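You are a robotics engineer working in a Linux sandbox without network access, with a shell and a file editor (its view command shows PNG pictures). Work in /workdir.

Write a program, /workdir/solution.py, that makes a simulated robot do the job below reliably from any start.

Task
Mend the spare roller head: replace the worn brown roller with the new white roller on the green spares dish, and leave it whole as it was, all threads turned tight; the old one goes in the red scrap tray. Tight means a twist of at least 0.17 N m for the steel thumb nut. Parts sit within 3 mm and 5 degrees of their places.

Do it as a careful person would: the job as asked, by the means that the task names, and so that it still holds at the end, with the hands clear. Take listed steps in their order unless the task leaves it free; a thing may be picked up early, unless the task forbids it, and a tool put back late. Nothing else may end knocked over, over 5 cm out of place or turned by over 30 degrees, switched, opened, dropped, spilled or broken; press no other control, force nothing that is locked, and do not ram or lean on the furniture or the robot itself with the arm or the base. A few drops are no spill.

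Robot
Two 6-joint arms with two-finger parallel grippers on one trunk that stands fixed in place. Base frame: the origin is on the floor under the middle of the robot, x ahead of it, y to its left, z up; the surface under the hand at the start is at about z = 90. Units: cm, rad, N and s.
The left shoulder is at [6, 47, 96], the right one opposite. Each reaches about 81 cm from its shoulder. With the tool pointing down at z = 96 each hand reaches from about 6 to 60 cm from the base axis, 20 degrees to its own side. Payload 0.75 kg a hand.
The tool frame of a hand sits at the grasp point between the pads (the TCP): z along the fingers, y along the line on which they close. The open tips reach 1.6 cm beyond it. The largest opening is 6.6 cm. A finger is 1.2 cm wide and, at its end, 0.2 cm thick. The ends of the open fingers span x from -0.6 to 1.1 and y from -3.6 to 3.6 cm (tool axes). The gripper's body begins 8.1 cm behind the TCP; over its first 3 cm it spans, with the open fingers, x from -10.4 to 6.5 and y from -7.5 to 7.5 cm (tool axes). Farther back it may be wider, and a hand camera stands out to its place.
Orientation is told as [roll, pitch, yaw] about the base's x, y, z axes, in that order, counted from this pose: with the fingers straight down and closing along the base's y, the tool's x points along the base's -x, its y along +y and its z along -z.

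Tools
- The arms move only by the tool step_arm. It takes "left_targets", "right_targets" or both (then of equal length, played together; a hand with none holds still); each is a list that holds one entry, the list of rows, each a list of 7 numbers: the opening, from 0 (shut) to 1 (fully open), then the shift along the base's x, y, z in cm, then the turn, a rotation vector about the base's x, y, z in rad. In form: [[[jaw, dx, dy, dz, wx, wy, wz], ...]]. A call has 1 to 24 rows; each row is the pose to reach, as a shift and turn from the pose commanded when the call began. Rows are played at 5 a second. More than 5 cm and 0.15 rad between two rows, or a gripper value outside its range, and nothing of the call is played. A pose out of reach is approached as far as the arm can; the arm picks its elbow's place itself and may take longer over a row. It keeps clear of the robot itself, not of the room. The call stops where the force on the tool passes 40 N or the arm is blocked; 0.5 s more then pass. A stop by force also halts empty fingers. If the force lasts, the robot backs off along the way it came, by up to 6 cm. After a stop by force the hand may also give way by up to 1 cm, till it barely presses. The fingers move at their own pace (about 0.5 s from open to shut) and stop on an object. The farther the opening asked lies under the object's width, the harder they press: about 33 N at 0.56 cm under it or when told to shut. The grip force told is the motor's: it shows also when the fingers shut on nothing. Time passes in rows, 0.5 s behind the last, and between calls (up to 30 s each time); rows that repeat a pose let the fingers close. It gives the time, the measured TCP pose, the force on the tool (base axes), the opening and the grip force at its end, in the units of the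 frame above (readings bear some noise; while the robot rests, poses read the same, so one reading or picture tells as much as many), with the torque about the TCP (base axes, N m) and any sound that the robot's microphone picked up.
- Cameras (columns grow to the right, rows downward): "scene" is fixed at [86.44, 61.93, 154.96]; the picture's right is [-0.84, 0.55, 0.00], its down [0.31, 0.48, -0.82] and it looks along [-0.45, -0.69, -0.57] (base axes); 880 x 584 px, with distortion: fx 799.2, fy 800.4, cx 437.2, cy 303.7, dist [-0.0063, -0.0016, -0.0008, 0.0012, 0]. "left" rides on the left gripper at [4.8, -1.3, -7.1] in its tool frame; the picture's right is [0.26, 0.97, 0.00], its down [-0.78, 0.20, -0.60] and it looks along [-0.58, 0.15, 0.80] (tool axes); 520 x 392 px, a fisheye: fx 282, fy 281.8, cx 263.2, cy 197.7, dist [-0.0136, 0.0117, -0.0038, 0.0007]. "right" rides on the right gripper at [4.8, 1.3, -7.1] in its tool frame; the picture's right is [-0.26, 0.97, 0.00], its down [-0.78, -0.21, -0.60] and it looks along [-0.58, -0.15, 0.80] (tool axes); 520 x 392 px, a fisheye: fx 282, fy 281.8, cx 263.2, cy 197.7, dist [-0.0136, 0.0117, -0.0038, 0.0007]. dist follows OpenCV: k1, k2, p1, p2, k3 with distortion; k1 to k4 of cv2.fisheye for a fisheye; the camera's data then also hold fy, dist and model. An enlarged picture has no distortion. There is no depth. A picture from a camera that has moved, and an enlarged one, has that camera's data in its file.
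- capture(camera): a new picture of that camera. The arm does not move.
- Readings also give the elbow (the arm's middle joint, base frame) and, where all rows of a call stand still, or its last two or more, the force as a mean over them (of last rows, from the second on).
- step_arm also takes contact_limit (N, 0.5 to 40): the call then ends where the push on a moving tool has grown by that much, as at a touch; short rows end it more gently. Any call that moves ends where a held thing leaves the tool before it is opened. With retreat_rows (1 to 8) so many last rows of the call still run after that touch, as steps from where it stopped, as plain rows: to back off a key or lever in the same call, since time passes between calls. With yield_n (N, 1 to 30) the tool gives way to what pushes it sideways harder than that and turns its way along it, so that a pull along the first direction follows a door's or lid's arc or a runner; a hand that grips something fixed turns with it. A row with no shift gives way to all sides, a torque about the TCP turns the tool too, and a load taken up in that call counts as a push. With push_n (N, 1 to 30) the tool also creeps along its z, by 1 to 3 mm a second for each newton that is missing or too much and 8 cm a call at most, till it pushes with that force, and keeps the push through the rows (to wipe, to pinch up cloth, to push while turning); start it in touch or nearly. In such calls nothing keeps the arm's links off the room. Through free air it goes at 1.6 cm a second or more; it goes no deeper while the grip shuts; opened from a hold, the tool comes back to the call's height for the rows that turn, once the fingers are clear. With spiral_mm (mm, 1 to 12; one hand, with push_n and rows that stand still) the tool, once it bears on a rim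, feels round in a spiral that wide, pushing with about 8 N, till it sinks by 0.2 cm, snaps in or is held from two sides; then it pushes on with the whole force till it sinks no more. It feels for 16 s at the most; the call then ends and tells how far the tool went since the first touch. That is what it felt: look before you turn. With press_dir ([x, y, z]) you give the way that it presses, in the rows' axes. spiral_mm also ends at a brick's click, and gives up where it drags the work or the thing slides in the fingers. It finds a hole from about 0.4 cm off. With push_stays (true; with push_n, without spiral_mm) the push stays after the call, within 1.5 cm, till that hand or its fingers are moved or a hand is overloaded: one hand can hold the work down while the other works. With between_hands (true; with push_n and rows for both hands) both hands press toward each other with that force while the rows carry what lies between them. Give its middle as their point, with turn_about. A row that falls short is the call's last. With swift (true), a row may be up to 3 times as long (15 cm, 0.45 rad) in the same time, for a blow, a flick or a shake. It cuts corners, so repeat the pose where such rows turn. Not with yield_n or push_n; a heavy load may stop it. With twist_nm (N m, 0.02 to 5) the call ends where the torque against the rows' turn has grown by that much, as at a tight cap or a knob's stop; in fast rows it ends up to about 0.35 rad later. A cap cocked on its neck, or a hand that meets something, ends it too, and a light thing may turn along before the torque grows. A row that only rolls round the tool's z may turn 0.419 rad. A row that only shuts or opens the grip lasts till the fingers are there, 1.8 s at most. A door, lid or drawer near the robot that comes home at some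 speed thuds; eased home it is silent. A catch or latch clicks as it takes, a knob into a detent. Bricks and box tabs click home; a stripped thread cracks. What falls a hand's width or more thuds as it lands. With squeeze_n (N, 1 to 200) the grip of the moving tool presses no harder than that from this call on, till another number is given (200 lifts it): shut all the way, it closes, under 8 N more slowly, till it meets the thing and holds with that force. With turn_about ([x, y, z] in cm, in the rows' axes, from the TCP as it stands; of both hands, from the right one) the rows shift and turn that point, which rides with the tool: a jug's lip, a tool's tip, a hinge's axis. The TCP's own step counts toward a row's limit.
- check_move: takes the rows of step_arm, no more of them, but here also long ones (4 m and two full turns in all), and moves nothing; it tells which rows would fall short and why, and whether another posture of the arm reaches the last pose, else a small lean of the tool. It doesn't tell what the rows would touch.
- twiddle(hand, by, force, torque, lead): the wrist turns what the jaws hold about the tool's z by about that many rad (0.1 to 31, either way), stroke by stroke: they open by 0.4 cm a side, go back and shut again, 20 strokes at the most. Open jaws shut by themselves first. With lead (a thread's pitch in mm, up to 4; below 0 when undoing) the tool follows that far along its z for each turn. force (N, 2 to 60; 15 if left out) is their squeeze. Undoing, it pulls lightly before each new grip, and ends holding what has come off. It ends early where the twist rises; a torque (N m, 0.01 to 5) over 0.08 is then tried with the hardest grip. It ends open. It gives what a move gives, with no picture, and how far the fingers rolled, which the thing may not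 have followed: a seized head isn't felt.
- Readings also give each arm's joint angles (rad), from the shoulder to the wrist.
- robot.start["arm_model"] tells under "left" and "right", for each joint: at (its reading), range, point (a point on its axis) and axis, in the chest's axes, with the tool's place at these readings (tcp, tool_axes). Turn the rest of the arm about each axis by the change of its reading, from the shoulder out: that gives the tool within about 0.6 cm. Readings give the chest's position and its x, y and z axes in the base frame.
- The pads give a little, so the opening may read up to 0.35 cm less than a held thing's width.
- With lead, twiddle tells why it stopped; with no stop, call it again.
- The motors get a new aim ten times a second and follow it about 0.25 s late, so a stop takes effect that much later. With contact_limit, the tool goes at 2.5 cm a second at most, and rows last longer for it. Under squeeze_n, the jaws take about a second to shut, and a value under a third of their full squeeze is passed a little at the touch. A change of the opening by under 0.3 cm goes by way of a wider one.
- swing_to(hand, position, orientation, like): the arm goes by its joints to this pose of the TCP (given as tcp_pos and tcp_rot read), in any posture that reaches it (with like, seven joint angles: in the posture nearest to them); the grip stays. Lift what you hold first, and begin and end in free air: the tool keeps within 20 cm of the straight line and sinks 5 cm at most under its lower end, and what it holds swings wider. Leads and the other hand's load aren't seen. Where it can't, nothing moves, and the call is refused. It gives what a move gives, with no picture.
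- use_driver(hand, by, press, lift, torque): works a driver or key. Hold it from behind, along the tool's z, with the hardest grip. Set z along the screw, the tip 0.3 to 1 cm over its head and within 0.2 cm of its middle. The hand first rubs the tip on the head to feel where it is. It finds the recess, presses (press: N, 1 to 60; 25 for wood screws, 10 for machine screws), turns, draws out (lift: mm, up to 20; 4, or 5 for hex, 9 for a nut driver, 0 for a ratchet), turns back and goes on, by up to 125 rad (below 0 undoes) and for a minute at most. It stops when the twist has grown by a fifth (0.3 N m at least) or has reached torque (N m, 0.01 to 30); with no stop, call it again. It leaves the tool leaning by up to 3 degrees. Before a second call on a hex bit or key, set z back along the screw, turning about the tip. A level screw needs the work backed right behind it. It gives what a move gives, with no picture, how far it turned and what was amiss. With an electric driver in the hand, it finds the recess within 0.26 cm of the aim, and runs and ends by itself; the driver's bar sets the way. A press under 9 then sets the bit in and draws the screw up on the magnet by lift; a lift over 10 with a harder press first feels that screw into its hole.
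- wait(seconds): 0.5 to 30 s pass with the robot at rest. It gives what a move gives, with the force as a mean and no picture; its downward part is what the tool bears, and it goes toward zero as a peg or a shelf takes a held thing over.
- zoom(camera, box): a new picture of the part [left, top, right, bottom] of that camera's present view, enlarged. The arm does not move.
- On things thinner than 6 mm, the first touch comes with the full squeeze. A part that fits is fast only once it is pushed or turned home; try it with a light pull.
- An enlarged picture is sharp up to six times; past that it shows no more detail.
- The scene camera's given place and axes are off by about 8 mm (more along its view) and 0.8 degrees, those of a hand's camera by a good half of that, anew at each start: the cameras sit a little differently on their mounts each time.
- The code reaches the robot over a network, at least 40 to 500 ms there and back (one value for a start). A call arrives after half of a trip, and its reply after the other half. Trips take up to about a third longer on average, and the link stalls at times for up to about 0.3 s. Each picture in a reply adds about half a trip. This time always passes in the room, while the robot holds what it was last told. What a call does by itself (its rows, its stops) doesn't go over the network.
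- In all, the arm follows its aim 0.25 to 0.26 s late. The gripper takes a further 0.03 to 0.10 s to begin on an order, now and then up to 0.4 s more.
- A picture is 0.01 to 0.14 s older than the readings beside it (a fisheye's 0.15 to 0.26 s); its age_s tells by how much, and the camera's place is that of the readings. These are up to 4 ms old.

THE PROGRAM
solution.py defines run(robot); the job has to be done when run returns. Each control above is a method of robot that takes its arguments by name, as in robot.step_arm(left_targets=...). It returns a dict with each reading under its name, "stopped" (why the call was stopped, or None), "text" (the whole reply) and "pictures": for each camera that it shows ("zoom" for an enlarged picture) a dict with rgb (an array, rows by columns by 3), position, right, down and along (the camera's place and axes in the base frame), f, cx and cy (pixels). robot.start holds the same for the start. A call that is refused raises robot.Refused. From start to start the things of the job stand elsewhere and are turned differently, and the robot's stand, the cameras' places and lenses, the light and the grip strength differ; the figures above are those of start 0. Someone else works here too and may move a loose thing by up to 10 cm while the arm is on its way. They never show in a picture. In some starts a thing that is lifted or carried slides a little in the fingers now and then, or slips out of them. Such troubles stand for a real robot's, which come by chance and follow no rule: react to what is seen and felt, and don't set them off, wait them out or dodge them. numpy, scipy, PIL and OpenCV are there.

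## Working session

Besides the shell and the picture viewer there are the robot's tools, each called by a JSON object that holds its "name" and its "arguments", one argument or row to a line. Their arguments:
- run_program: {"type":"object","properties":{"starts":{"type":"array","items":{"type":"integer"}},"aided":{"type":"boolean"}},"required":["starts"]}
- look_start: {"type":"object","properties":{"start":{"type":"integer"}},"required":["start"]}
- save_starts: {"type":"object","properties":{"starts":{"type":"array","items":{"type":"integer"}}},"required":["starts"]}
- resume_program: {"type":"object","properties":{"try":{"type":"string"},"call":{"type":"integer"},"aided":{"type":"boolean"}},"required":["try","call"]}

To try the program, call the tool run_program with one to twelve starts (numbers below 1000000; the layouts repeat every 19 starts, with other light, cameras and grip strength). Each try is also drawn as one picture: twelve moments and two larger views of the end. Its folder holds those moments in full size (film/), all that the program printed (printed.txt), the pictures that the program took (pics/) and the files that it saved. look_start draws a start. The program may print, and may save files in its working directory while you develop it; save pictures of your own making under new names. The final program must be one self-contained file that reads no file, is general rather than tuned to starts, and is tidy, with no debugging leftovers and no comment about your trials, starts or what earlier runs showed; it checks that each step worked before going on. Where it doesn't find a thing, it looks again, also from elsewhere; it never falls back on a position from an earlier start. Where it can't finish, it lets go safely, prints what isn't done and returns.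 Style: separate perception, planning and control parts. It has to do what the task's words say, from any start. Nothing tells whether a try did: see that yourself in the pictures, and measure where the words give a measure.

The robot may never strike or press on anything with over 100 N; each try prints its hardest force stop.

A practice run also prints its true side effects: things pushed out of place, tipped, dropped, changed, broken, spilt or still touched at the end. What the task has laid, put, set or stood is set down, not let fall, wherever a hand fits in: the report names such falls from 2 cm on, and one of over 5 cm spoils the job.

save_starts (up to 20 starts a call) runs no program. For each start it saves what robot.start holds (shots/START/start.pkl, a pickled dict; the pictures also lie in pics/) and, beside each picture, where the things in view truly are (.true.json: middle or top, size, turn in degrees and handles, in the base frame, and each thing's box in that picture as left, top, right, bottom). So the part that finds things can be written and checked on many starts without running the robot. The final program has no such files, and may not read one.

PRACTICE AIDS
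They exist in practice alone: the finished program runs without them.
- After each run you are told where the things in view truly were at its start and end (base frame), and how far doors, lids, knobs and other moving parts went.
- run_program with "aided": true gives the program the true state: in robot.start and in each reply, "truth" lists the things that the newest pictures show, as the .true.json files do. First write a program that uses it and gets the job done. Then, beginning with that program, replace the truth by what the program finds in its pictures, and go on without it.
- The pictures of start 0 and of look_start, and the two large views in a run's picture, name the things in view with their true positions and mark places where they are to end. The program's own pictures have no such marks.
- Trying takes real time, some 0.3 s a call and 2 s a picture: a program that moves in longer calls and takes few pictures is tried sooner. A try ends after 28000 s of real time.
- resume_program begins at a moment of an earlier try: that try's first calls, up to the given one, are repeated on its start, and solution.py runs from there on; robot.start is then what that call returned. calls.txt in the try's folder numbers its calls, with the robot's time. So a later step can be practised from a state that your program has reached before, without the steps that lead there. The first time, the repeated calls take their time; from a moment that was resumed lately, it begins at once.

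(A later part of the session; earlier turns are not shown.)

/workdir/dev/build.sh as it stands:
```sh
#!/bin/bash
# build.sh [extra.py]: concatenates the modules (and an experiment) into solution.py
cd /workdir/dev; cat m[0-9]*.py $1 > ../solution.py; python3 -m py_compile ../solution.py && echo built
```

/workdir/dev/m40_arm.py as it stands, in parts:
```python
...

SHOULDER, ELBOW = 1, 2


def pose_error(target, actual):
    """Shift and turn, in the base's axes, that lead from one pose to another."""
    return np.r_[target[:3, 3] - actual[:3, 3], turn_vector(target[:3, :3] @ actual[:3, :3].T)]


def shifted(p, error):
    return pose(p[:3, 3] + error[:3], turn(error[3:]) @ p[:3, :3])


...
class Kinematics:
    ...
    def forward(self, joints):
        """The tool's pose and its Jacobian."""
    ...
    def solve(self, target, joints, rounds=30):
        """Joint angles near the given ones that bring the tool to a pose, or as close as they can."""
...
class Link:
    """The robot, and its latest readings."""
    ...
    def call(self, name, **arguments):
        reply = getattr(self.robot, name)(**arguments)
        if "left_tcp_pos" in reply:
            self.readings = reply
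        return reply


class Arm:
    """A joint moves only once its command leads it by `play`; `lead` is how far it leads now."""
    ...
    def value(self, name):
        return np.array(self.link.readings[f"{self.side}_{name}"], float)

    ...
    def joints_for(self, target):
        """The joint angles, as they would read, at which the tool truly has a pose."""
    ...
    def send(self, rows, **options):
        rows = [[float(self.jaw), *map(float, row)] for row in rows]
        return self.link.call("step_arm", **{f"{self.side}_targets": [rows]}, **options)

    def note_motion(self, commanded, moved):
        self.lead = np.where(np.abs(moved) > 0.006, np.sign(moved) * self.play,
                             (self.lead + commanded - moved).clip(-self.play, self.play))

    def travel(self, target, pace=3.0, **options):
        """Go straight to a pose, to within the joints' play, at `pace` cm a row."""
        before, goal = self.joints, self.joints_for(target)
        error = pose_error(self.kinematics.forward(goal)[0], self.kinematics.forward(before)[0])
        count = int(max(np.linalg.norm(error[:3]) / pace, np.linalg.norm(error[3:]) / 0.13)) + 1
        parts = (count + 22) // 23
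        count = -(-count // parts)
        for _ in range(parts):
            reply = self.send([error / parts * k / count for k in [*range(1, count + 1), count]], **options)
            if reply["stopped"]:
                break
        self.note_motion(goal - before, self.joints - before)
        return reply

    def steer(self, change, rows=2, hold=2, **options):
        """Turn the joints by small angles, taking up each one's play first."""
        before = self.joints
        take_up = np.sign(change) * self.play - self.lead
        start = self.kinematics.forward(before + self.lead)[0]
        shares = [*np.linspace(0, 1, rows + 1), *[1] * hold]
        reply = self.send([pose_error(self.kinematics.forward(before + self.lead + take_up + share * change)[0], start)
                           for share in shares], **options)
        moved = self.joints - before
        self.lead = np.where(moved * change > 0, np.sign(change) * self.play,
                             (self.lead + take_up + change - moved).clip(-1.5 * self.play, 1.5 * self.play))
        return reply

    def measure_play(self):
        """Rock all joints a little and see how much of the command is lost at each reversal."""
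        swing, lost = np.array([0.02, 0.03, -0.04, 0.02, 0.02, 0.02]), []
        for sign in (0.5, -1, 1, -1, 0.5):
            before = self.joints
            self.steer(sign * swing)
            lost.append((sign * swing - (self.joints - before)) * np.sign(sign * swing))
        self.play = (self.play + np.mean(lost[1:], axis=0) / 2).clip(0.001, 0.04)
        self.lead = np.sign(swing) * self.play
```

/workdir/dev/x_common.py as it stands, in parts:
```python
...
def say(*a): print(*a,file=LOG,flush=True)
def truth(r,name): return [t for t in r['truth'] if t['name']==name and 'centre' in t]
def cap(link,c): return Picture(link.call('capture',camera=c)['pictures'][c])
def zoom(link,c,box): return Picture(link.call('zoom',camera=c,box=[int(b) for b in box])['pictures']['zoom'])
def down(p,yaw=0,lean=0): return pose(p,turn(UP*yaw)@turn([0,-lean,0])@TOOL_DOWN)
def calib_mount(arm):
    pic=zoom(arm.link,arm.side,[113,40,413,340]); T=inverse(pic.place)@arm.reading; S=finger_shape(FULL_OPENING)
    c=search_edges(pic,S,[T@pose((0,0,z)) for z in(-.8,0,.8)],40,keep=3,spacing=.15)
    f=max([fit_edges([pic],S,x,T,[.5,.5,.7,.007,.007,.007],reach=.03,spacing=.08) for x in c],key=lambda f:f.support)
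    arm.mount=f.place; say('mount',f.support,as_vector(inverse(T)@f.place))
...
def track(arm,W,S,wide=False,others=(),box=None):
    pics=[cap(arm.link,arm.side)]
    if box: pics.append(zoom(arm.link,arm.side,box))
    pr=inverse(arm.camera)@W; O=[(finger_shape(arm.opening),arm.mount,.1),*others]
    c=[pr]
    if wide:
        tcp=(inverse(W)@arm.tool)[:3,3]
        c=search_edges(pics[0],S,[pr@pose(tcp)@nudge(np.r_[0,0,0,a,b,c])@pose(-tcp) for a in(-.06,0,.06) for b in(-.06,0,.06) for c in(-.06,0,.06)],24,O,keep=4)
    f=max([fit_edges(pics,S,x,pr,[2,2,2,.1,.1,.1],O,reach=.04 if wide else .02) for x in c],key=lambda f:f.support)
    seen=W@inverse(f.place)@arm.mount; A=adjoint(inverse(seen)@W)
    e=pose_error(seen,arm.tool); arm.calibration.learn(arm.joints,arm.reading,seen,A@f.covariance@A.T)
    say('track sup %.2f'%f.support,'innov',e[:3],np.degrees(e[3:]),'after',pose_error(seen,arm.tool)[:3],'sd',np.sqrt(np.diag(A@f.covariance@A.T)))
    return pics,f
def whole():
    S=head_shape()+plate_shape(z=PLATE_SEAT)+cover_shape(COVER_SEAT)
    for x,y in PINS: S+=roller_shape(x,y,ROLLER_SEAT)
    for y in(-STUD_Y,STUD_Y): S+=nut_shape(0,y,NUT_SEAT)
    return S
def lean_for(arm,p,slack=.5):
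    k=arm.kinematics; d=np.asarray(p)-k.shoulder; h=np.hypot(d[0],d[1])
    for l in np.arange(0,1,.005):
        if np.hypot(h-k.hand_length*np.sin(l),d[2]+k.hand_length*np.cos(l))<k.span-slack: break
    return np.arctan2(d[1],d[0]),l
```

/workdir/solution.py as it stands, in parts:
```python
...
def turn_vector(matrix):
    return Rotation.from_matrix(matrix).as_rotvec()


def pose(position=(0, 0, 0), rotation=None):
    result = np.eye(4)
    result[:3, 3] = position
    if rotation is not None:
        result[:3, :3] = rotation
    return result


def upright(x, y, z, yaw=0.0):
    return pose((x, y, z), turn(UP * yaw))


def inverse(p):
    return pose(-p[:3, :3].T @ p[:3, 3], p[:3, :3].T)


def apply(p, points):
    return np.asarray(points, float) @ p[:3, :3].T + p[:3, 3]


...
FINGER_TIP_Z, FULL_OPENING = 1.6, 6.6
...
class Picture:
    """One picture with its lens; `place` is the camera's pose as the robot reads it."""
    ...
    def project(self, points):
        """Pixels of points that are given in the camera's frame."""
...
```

View /workdir/v/a.png

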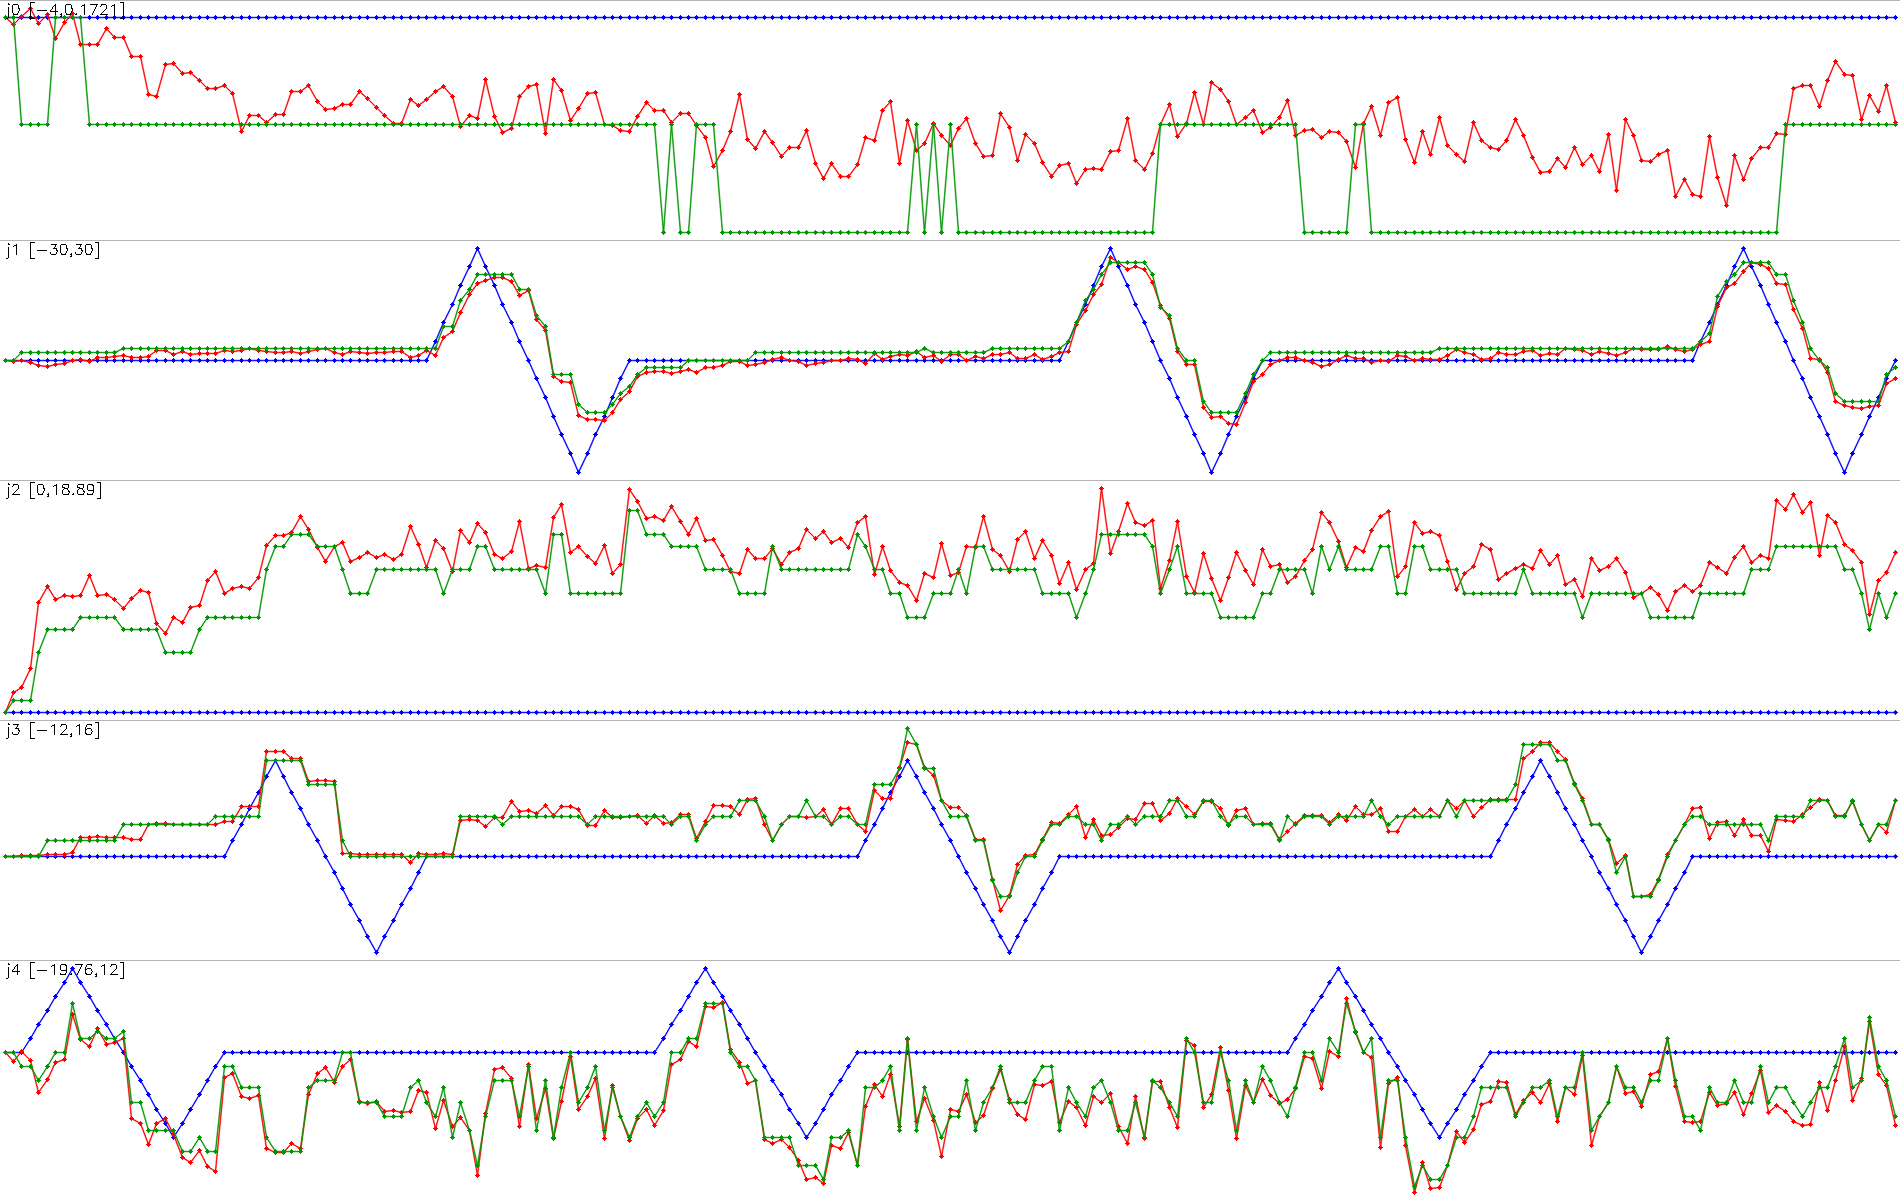

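```bash
cd /workdir/dev
python3 - <<'E'
s=open('m40_arm.py').read()
a=s.index('    def note_motion'); 
s=s[:a]+'''    def note_motion(self, commanded, moved):
        lead = (self.lead + commanded - moved).clip(-1.5 * self.play, 1.5 * self.play)
        trust = np.where(commanded * moved > 0, np.abs(moved) / 0.03, 0).clip(0, 1)
        self.lead = lead + trust * (np.sign(moved) * self.play - lead)

    def travel(self, target, pace=3.0, **options):
        """Go straight to a pose, to within the joints' play, at `pace` cm a row."""
        before, goal = self.joints, self.joints_for(target)
        error = pose_error(self.kinematics.forward(goal)[0], self.kinematics.forward(before)[0])
        count = int(max(np.linalg.norm(error[:3]) / pace, np.linalg.norm(error[3:]) / 0.13)) + 1
        parts = (count + 21) // 22
        count = -(-count // parts)
        for _ in range(parts):
            reply = self.send([error / parts * k / count for k in [*range(1, count + 1), count, count]], **options)
            if reply["stopped"]:
                break
        self.note_motion(goal - before, self.joints - before)
        return reply

    def steer(self, change, rows=1, **options):
        """Turn the joints by small angles, taking up each one's play first."""
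        before = self.joints
        take_up = np.tanh(change / 0.004) * self.play - self.lead
        start = before + self.lead
        path = [start + take_up + share * change for share in np.linspace(0, 1, rows + 1)]
        # The robot ignores an aim that is very close to the last one; a slight roll makes it count.
        path += [path[-1] + ROLL * 0.015, path[-1], path[-1]]
        origin = self.kinematics.forward(start)[0]
        reply = self.send([pose_error(self.kinematics.forward(joints)[0], origin) for joints in path], **options)
        self.note_motion(take_up + change, self.joints - before)
        return reply

    def settle(self, target, point=(0, 0, 0), within=(0.06, 0.15, 0.01), tries=8):
        """Bring a point of the tool to where a pose puts it, within (across, height, yaw); tell if it got there.

        Small errors are left to the shoulder and the wrist, so that the other joints stay stuck.
        """
        goal = target @ pose(point)
        for attempt in range(tries + 1):
            here = self.tool @ pose(point)
            error = pose_error(goal, here)
            coarse = np.linalg.norm(error[:2]) > 0.35 or np.linalg.norm(error[3:5]) > 0.03
            if not coarse and (np.abs([np.linalg.norm(error[:2]), error[2], error[5]]) < within).all():
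                return True
            if attempt == tries:
                return False
            if coarse and attempt < tries - 2:
                self.steer(self.joints_for(target) - self.joints, rows=2)
            else:
                self.steer(0.8 * self.fine_change(error, here[:3, 3]))

    def fine_change(self, error, point):
        """The turn of shoulder and wrist that shifts a point of the tool and yaws it by `error`."""
        tool, jacobian = self.kinematics.forward(self.joints)
        jacobian[:3] += np.cross(jacobian[3:].T, point - tool[:3, 3]).T
        change = np.zeros(6)
        change[FINE_JOINTS] = np.linalg.solve(jacobian[np.ix_([0, 1, 2, 5], FINE_JOINTS)], error[[0, 1, 2, 5]])
        return change

    def measure_play(self):
        """Rock all joints a little and see how much of the command is lost at each reversal."""
        swing, lost = np.array([0.02, 0.04, -0.04, 0.02, 0.03, 0.02]), []
        for sign in (0.5, -1, 1, -1, 1, -1, 0.5):
            before = self.joints
            self.steer(sign * swing)
            lost.append((sign * swing - (self.joints - before)) * np.sign(sign * swing))
            self.lead = np.sign(sign * swing) * self.play
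        self.play = (self.play + np.mean(lost[1:], axis=0) / 2).clip(0.001, 0.04)
        self.lead = np.sign(swing) * self.play

    def set_jaw(self, opening, rows=3, **options):
        self.jaw = min(1.0, opening / FULL_OPENING)
        return self.send([np.zeros(6)] * rows, **options)
'''
s=s.replace('SHOULDER, ELBOW = 1, 2\n','SHOULDER, ELBOW = 1, 2\nFINE_JOINTS = [1, 3, 4, 5]\nROLL = np.eye(6)[5]\n')
open('m40_arm.py','w').write(s)
s=open('x_common.py').read()
s=s.replace('''    seen=W@inverse(f.place)''','''    if f.support<.35 and not wide: say('lost',f.support); return track(arm,W,S,True,others,box)
    seen=W@inverse(f.place)''')
s+='''
def status(arm,msg,T=None):
    r=arm.link.readings; s=arm.side
    say(msg,'t',r['time_s'],'tool',arm.tool[:3,3],'tilt',np.degrees(arm.tool[:2,2]).round(1),'F',r[s+'_contact_force'],'T',r[s+'_torque'],'w',r[s+'_gripper_width'],r[s+'_grasp_force'],'stop',r['stopped'],'' if T is None else pose_error(T,arm.tool))
def tr(link,*names):
    r=link.call('capture',camera='scene')
    for n in names: say('   truth',n,[(t['centre'],t['yaw'],t['tilt']) for t in truth(r,n)])
def extra(r): return [l for l in r['text'].split('\\n') if not l.startswith(('left_','right_','chest','time'))]
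def szoom(link,p,hw=50):
    sc=Picture(link.robot.start['pictures']['scene']); u,v=sc.project(apply(inverse(sc.place),p)); return zoom(link,'scene',[u-hw,v-hw,u+hw,v+hw])
'''
open('x_common.py','w').write(s)
E
cat > x3.py <<'E'
def run(robot):
    link=Link(robot); L=Arm(link,'left'); R=Arm(link,'right')
    H=truth(robot.start,'spare roller head')[0]['centre']; W=upright(H[0],H[1],90)
    R.travel(down([28,-35,115]))
    L.travel(down(apply(W,[-3,18,10])))
    calib_mount(L); S=whole()
    L.travel(down(apply(W,[-4,2,15]),-.5)); track(L,W,S,True)
    L.measure_play(); say('play',L.play)
    for y in (5.2,-5.2):
        p=apply(W,[0,y,9.35]); yaw,lean=lean_for(L,p+(0,0,1.2),.3); say('lean',yaw,lean)
        p2=p+(0,0,2.5); L.jaw=4/6.6
        L.travel(down(p2,*lean_for(L,p2))); track(L,W,S if y>0 else S[:-3],box=[133,10,393,270])
        T=down(p,yaw,lean); L.travel(T,pace=.7); status(L,'arrive',T); say(L.settle(T)); status(L,'settled',T)
        track(L,W,S if y>0 else S[:-3],box=[133,10,393,270]); say(L.settle(T)); status(L,'settled',T)
        szoom(link,p)
        for k in range(8):
            r=link.call('twiddle',hand='left',by=-4*np.pi,lead=-1.0,torque=.5); status(L,'twiddle',T); say(extra(r),L.joints); tr(link,'steel thumb nut')
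            if k==0: szoom(link,p)
            if L.value('grasp_force')>2: break
        szoom(link,p); cap(link,'left')
        L.jaw=0
        p3=L.tool[:3,3]+(0,0,2); L.travel(shifted(L.tool,np.r_[p3-L.tool[:3,3],turn_vector(down(p3,*lean_for(L,p3))[:3,:3]@down(p,yaw,lean)[:3,:3].T)]),pace=.5); status(L,'lifted'); tr(link,'steel thumb nut')
        zoom(link,'left',[183,70,343,230]); szoom(link,p)
        q=apply(W,[-3+y*.6,15,1.9]); L.travel(down(q+(0,0,10),-.6)); L.travel(down(q+(0,0,1),-.6)); status(L,'over')
        for k in range(4):
            L.steer(L.fine_change(np.r_[0,0,-.4,0,0,0],L.tool[:3,3])); status(L,'lower')
        tr(link,'steel thumb nut'); L.set_jaw(4); L.travel(down(q+(0,0,10),-.6)); tr(link,'steel thumb nut')
E
./build.sh "x_common.py x3.py"
```

```text
built
```

{"name": "run_program", "arguments": {
  "starts": [6],
  "aided": true
}}

```text
start 6: the program ran to its end; ended at 653 s after 108 calls; force stops 1, the hardest at 40 N; side effects: ph base was pushed out of place; picture: runs/009_start6/film.png
truly, at the start (base frame, cm): white roller middle [53.4, 11.9, 91.1], turned 167.0 degrees; white roller middle [44.1, 8.2, 94.7], turned -90.0 degrees; white roller middle [44.1, 11.8, 94.7], turned -90.0 degrees; black rotor plate middle [43.0, 10.0, 96.8], turned -90.0 degrees; clear head cover middle [43.0, 10.0, 97.0], turned -90.0 degrees; steel thumb nut middle [43.0, 15.2, 98.2], turned -90.0 degrees; steel thumb nut middle [43.0, 4.8, 98.2], turned -90.0 degrees; worn brown roller middle [40.9, 10.0, 94.7], turned -90.0 degrees; red scrap tray top [49.3, -10.1, 90.4], turned -101.0 degrees; green spares dish middle [39.6, -6.2, 90.4], turned -84.0 degrees; spare roller head middle [43.0, 10.0, 94.2],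 turned -90.0 degrees; red scrap tray middle [49.3, -10.1, 91.2], turned -101.0 degrees; pump plug middle [55.7, -37.7, 107.0], turned -90.0 degrees
truly, at the end (base frame, cm): white roller middle [53.4, 11.9, 91.1], turned 167.0 degrees; white roller middle [43.0, 16.7, 94.7], turned -96.0 degrees; white roller middle [43.4, 20.2, 94.7], turned -96.0 degrees; black rotor plate middle [42.2, 18.5, 96.8], turned -96.0 degrees; clear head cover middle [42.1, 18.6, 97.0], turned -96.0 degrees; steel thumb nut middle [42.7, 23.7, 98.6], turned 158.0 degrees; steel thumb nut middle [41.6, 13.4, 98.2], turned -97.0 degrees; worn brown roller middle [40.1, 18.8, 94.7], turned -96.0 degrees; red scrap tray top [49.3, -10.1, 90.4], turned -101.0 degrees; spare roller head middle [42.2, 18.6, 94.2], turned -96.0 degrees; pump plug middle [55.7, -37.7, 107.0], turned -90.0 degrees; green spares dish middle [39.6, -6.2, 90.4], turned -84.0 degrees; memory module middle [73.8, 34.1, 93.3], turned -116.0 degrees; memory module middle [72.9, 37.2, 91.9], turned -116.0 degrees; memory module middle [73.5, 36.0, 91.9], turned -116.0 degrees; flow cell middle [76.8, 22.2, 94.3], turned -112.0 degrees
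```

```bash
cd /workdir; cat $(ls -d runs/*/ | tail -1)log.txt
```

```text
mount 0.8429134883617133 [-0.627 -0.084  0.708  0.001 -0.001 -0.024]
track sup 0.52 innov [-0.206 -0.055  0.783] [0.899 0.216 0.192] after [ 0.002 -0.004  0.002] sd [0.029 0.039 0.028 0.003 0.003 0.003]
play [0.004 0.013 0.009 0.001 0.001 0.001]
lean -0.7099820377495512 0.0
track sup 0.54 innov [-0.044  0.098 -0.142] [ 0.203 -0.162 -0.092] after [ 0.003  0.004 -0.041] sd [0.009 0.008 0.012 0.001 0.001 0.001]
arrive t 23.7 tool [42.889 15.053 99.749] tilt [ 0.2 -0.4] F [4.7, -4.1, 6.7] T [0.11, 0.03, -0.11] w 3.98 0.0 stop None [ 0.111  0.147 -0.399  0.007  0.004  0.007]
False
settled t 36.2 tool [42.839 15.017 99.847] tilt [1.9 2.6] F [-5.6, 4.2, 4.5] T [-0.21, 0.16, 0.01] w 4.0 0.7 stop None [ 0.161  0.183 -0.497 -0.046  0.034  0.004]
track sup 0.53 innov [-0.053 -0.08  -0.046] [ 0.207 -0.38   0.057] after [-0.021 -0.021 -0.024] sd [0.007 0.006 0.01  0.001 0.001 0.001]
False
settled t 49.4 tool [42.901 15.098 99.754] tilt [1.5 1.3] F [-4.9, 0.6, 8.5] T [-0.17, 0.27, -0.14] w 4.04 1.1 stop None [ 0.099  0.102 -0.404 -0.022  0.026  0.003]
twiddle t 114.8 tool [ 42.611  15.082 100.241] tilt [0.5 2.1] F [-0.9, 1.3, 0.3] T [0.06, 0.07, 0.01] w 3.8 0.1 stop None [ 0.389  0.118 -0.891 -0.001  0.05  -2.582]
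['fingers rolled: -5.882', 'strokes: 7'] [ 0.721  0.466  1.124 -0.019  1.557  2.592]
   truth steel thumb nut [([43.0, 15.2, 98.3], -115.0, 0), ([43.0, 4.8, 98.2], -90.0, 0)]
twiddle t 198.1 tool [ 42.711  14.855 100.011] tilt [-0.1  1.9] F [-0.5, 0.9, 0.5] T [0.0, 0.07, 0.02] w 6.6 0.1 stop None [ 0.289  0.345 -0.661 -0.01   0.048 -2.895]
['fingers rolled: -2.653', 'strokes: 4'] [ 0.719  0.482  1.105 -0.01   1.567  2.902]
   truth steel thumb nut [([42.9, 15.3, 98.4], 64.0, 0), ([43.0, 4.9, 98.2], -90.0, 0)]
twiddle t 269.1 tool [42.582 15.059 99.862] tilt [0.  2.1] F [2.6, -1.9, 1.8] T [0.02, 0.02, 0.01] w 5.81 0.0 stop None [ 0.418  0.141 -0.512 -0.014  0.046 -2.538]
['fingers rolled: -9.076', 'strokes: 5'] [ 0.719  0.475  1.122 -0.014  1.557  2.546]
   truth steel thumb nut [([42.9, 15.3, 98.5], -137.0, 0), ([43.0, 4.9, 98.2], -89.0, 0)]
twiddle t 358.1 tool [42.79  14.885 99.844] tilt [-0.5  2.3] F [3.6, -2.3, 1.0] T [0.03, 0.05, 0.04] w 6.58 0.0 stop None [ 0.21   0.315 -0.494 -0.017  0.06  -3.053]
['fingers rolled: -5.236', 'strokes: 5'] [ 0.717  0.494  1.093 -0.01   1.578  3.06 ]
   truth steel thumb nut [([42.9, 15.3, 98.6], 158.0, 0), ([43.0, 4.9, 98.2], -90.0, 0)]
twiddle t 432.6 tool [43.057 15.156 99.859] tilt [-0.9  3. ] F [2.8, -2.1, 0.4] T [-0.03, -0.06, -0.01] w 6.58 0.3 stop None [-0.057  0.044 -0.509 -0.026  0.08  -3.058]
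['fingers rolled: -0.262', 'strokes: 3'] [ 0.712  0.504  1.075 -0.016  1.597  3.058]
   truth steel thumb nut [([42.9, 15.3, 98.6], 172.0, 0), ([43.0, 4.9, 98.2], -90.0, 0)]
twiddle t 499.8 tool [42.569 15.161 99.795] tilt [-1.8  2.5] F [2.4, -2.2, 0.8] T [0.03, 0.08, 0.03] w 5.68 0.0 stop None [ 0.431  0.039 -0.445 -0.056  0.051 -2.73 ]
['fingers rolled: -2.199', 'strokes: 5'] [0.712 0.494 1.094 0.    1.593 2.731]
   truth steel thumb nut [([43.0, 15.3, 98.7], -70.0, 0), ([43.0, 4.9, 98.2], -90.0, 0)]
twiddle t 563.4 tool [42.31  15.183 99.772] tilt [-1.9  2.2] F [-1.8, 0.0, 0.4] T [-0.03, -0.05, 0.0] w 6.6 0.0 stop None [ 0.69   0.017 -0.422 -0.053  0.057 -3.052]
['fingers rolled: -0.052', 'strokes: 3'] [0.714 0.483 1.112 0.005 1.587 3.056]
   truth steel thumb nut [([43.0, 15.3, 98.7], -69.0, 0), ([43.0, 4.9, 98.2], -90.0, 0)]
twiddle t 591.5 tool [ 42.364  15.621 100.145] tilt [-2.4  2.8] F [1.8, -1.5, 0.8] T [0.02, 0.06, -0.08] w 2.42 12.6 stop the arm has no room for the strokes [ 0.636 -0.421 -0.795 -0.07   0.054 -2.72 ]
['fingers rolled: -0.052', 'strokes: 3', 'stopped: the arm has no room for the strokes'] [0.707 0.483 1.1   0.003 1.611 2.714]
   truth steel thumb nut [([42.9, 15.3, 98.7], -65.0, 0), ([43.0, 4.9, 98.2], -90.0, 0)]
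lifted t 593.8 tool [ 42.014  15.551 100.473] tilt [-4.  4.] F [-6.6, 3.8, -20.6] T [0.04, -0.15, 0.02] w 2.38 31.6 stop None 
   truth steel thumb nut [([42.6, 15.2, 98.9], -65.0, 1), ([43.0, 4.8, 98.3], -88.0, 1)]
over t 600.9 tool [42.666 23.409 99.758] tilt [ 6.8 -6.1] F [-6.1, -11.3, 31.9] T [0.23, 0.22, 0.07] w 2.33 29.8 stop None 
lower t 602.4 tool [42.666 23.409 99.748] tilt [ 6.8 -6.1] F [-16.1, -3.7, 34.1] T [0.12, 0.13, 0.06] w 2.32 30.2 stop None 
lower t 603.8 tool [42.596 23.339 99.818] tilt [ 6.7 -6.1] F [-0.2, -0.1, 3.8] T [0.33, -0.05, 0.1] w 2.33 30.0 stop stopped in row 5 (left hand): the force on the tool passed its limit at 40 N (the readings are from after the stop); the commanded pose is now the measured one 
lower t 605.4 tool [42.587 23.329 99.819] tilt [ 6.8 -6. ] F [-0.9, 0.1, 0.4] T [0.17, -0.17, 0.07] w 2.32 30.3 stop None 
lower t 607.0 tool [42.587 23.329 99.819] tilt [ 6.8 -6. ] F [-1.9, 1.1, 1.1] T [0.03, -0.05, 0.01] w 2.32 29.8 stop None 
   truth steel thumb nut [([42.7, 23.7, 98.6], 158.0, 0), ([41.6, 13.4, 98.2], -97.0, 0)]
   truth steel thumb nut [([42.7, 23.7, 98.6], 158.0, 0), ([41.6, 13.4, 98.2], -97.0, 0)]
lean -0.8509441239264568 0.055
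lost 0.017046566867741027
track sup 0.08 innov [ 0.926 -0.948  0.618] [-1.662 -1.578 -1.146] after [ 0.001 -0.087  0.197] sd [0.026 0.032 0.039 0.005 0.005 0.002]
arrive t 615.4 tool [43.25   4.933 98.515] tilt [ 1.7 -1.9] F [7.8, -8.8, 1.5] T [0.08, -0.03, -0.06] w 4.03 0.1 stop None [-0.25  -0.133  0.835 -0.008 -0.006 -0.004]
False
settled t 627.9 tool [43.098  4.694 99.491] tilt [ 1.8 -3. ] F [3.7, -4.3, 2.3] T [0.05, 0.01, 0.0] w 4.03 0.1 stop None [-0.098  0.106 -0.141  0.011 -0.005  0.003]
lost 0.0315985482225104
track sup 0.06 innov [0.554 0.178 0.93 ] [-9.477 -3.833 -0.008] after [0.008 0.323 0.676] sd [0.019 0.015 0.032 0.004 0.005 0.003]
True
settled t 632.8 tool [43.005  4.76  99.256] tilt [ 2.1 -2.6] F [-0.4, 0.2, -2.4] T [0.0, -0.04, 0.1] w 4.03 0.0 stop None [-0.005  0.04   0.094  0.003  0.001  0.003]
twiddle t 636.7 tool [43.046  4.797 99.546] tilt [ 2.3 -2.7] F [1.8, -1.4, -0.8] T [0.01, 0.05, 0.0] w 0.01 25.5 stop the jaws are shut, and hold nothing [-0.046  0.003 -0.196  0.005  0.004  0.003]
['stops so far: 1, the hardest at 40 N', 'fingers rolled: 0.0', 'strokes: 0', 'stopped: the jaws are shut, and hold nothing'] [ 0.855  0.726  0.717 -0.003  1.67   0.007]
   truth steel thumb nut [([42.7, 23.7, 98.6], 158.0, 0), ([41.6, 13.4, 98.2], -97.0, 0)]
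lifted t 639.1 tool [ 43.023   4.701 101.189] tilt [ 3.2 -3.9] F [3.4, -3.4, -0.4] T [0.03, 0.06, 0.02] w 0.01 25.7 stop None 
   truth steel thumb nut [([42.7, 23.7, 98.6], 158.0, 0), ([41.6, 13.4, 98.2], -97.0, 0)]
over t 643.5 tool [36.566 25.015 93.758] tilt [ 1.3 -0.8] F [0.1, -0.5, 1.7] T [0.03, -0.01, 0.0] w 0.01 25.2 stop None 
lower t 645.1 tool [36.547 25.068 93.261] tilt [ 0.7 -0.3] F [-1.8, 0.9, -0.7] T [0.01, 0.03, 0.02] w 0.01 25.5 stop None 
lower t 646.7 tool [36.498 25.118 92.83 ] tilt [-0.   0.1] F [-3.3, 1.9, -0.6] T [-0.02, -0.02, 0.03] w 0.01 25.8 stop None 
lower t 648.2 tool [36.55  25.135 92.422] tilt [-0.4  0.5] F [-1.5, 0.9, 0.8] T [-0.02, 0.03, 0.03] w 0.01 25.9 stop None 
lower t 649.8 tool [36.537 25.06  92.084] tilt [-0.8  0.6] F [-1.5, 1.4, 0.3] T [0.06, 0.02, -0.01] w 0.01 26.3 stop None 
   truth steel thumb nut [([42.7, 23.7, 98.6], 158.0, 0), ([41.6, 13.4, 98.2], -97.0, 0)]
   truth steel thumb nut [([42.7, 23.7, 98.6], 158.0, 0), ([41.6, 13.4, 98.2], -97.0, 0)]
```

```bash
cd /workdir; ls -la . dev; ls runs
```

```text
.:
total 84
drwxr-xr-x  9 agent agent  4096 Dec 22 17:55 .
drwxr-xr-x 22 root  root   4096 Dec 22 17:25 ..
drwxr-xr-x  2 agent agent  4096 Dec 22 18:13 __pycache__
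drwxr-xr-x  3 agent agent  4096 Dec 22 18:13 dev
-rw-r--r--  1 agent agent   541 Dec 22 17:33 mont.py
drwxr-xr-x  2 agent agent  4096 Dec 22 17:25 pics
drwxr-xr-x 12 agent agent  4096 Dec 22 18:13 runs
drwxr-xr-x 21 agent agent  4096 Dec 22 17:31 shots
-rw-r--r--  1 agent agent 33995 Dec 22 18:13 solution.py
drwxr-xr-x  3 agent agent  4096 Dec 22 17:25 start0
-rw-r--r--  1 agent agent   599 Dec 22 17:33 tab.py
drwxr-xr-x  2 agent agent  4096 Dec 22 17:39 v

dev:
total 438192
drwxr-xr-x 3 agent agent      4096 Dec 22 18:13 .
drwxr-xr-x 9 agent agent      4096 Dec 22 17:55 ..
drwxr-xr-x 2 agent agent      4096 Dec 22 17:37 __pycache__
-rw-r--r-- 1 agent agent      2731 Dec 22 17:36 base.py
-rwxr-xr-x 1 agent agent       201 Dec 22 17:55 build.sh
-rw-r--r-- 1 agent agent      3127 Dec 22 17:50 bundle.py
-rw-r--r-- 1 agent agent      1478 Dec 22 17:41 dbg.py
-rw-r--r-- 1 agent agent       876 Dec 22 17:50 fing.pkl
-rw-r--r-- 1 agent agent      1558 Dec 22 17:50 fing.py
-rw-r--r-- 1 agent agent       854 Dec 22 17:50 fing2.py
-rw-r--r-- 1 agent agent      1306 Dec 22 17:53 fr1.py
-rw-r--r-- 1 agent agent       810 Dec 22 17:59 fr2.py
-rw-r--r-- 1 agent agent      1581 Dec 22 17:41 geo.py
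-rw-r--r-- 1 agent agent 448567444 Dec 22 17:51 head1.pkl
-rw-r--r-- 1 agent agent      2082 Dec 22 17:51 head1.py
-rw-r--r-- 1 agent agent     11366 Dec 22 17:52 head2.pkl
-rw-r--r-- 1 agent agent      1200 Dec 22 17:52 head2.py
-rw-r--r-- 1 agent agent      2184 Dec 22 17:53 kin1.py
-rw-r--r-- 1 agent agent      6579 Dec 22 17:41 m10_geometry.py
-rw-r--r-- 1 agent agent      2704 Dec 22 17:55 m20_parts.py
-rw-r--r-- 1 agent agent      9106 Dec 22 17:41 m30_fit.py
-rw-r--r-- 1 agent agent     10571 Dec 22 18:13 m40_arm.py
-rw-r--r-- 1 agent agent       621 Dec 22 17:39 mont.py
-rw-r--r-- 1 agent agent      1409 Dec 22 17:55 x1.py
-rw-r--r-- 1 agent agent       831 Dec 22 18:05 x2.py
-rw-r--r-- 1 agent agent      1777 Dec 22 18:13 x3.py
-rw-r--r-- 1 agent agent      3258 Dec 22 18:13 x_common.py
002_start1
003_start0
004_start9
005_start1
005_start13
005_start6
006_start4
007_start4
008_start4
009_start6
```

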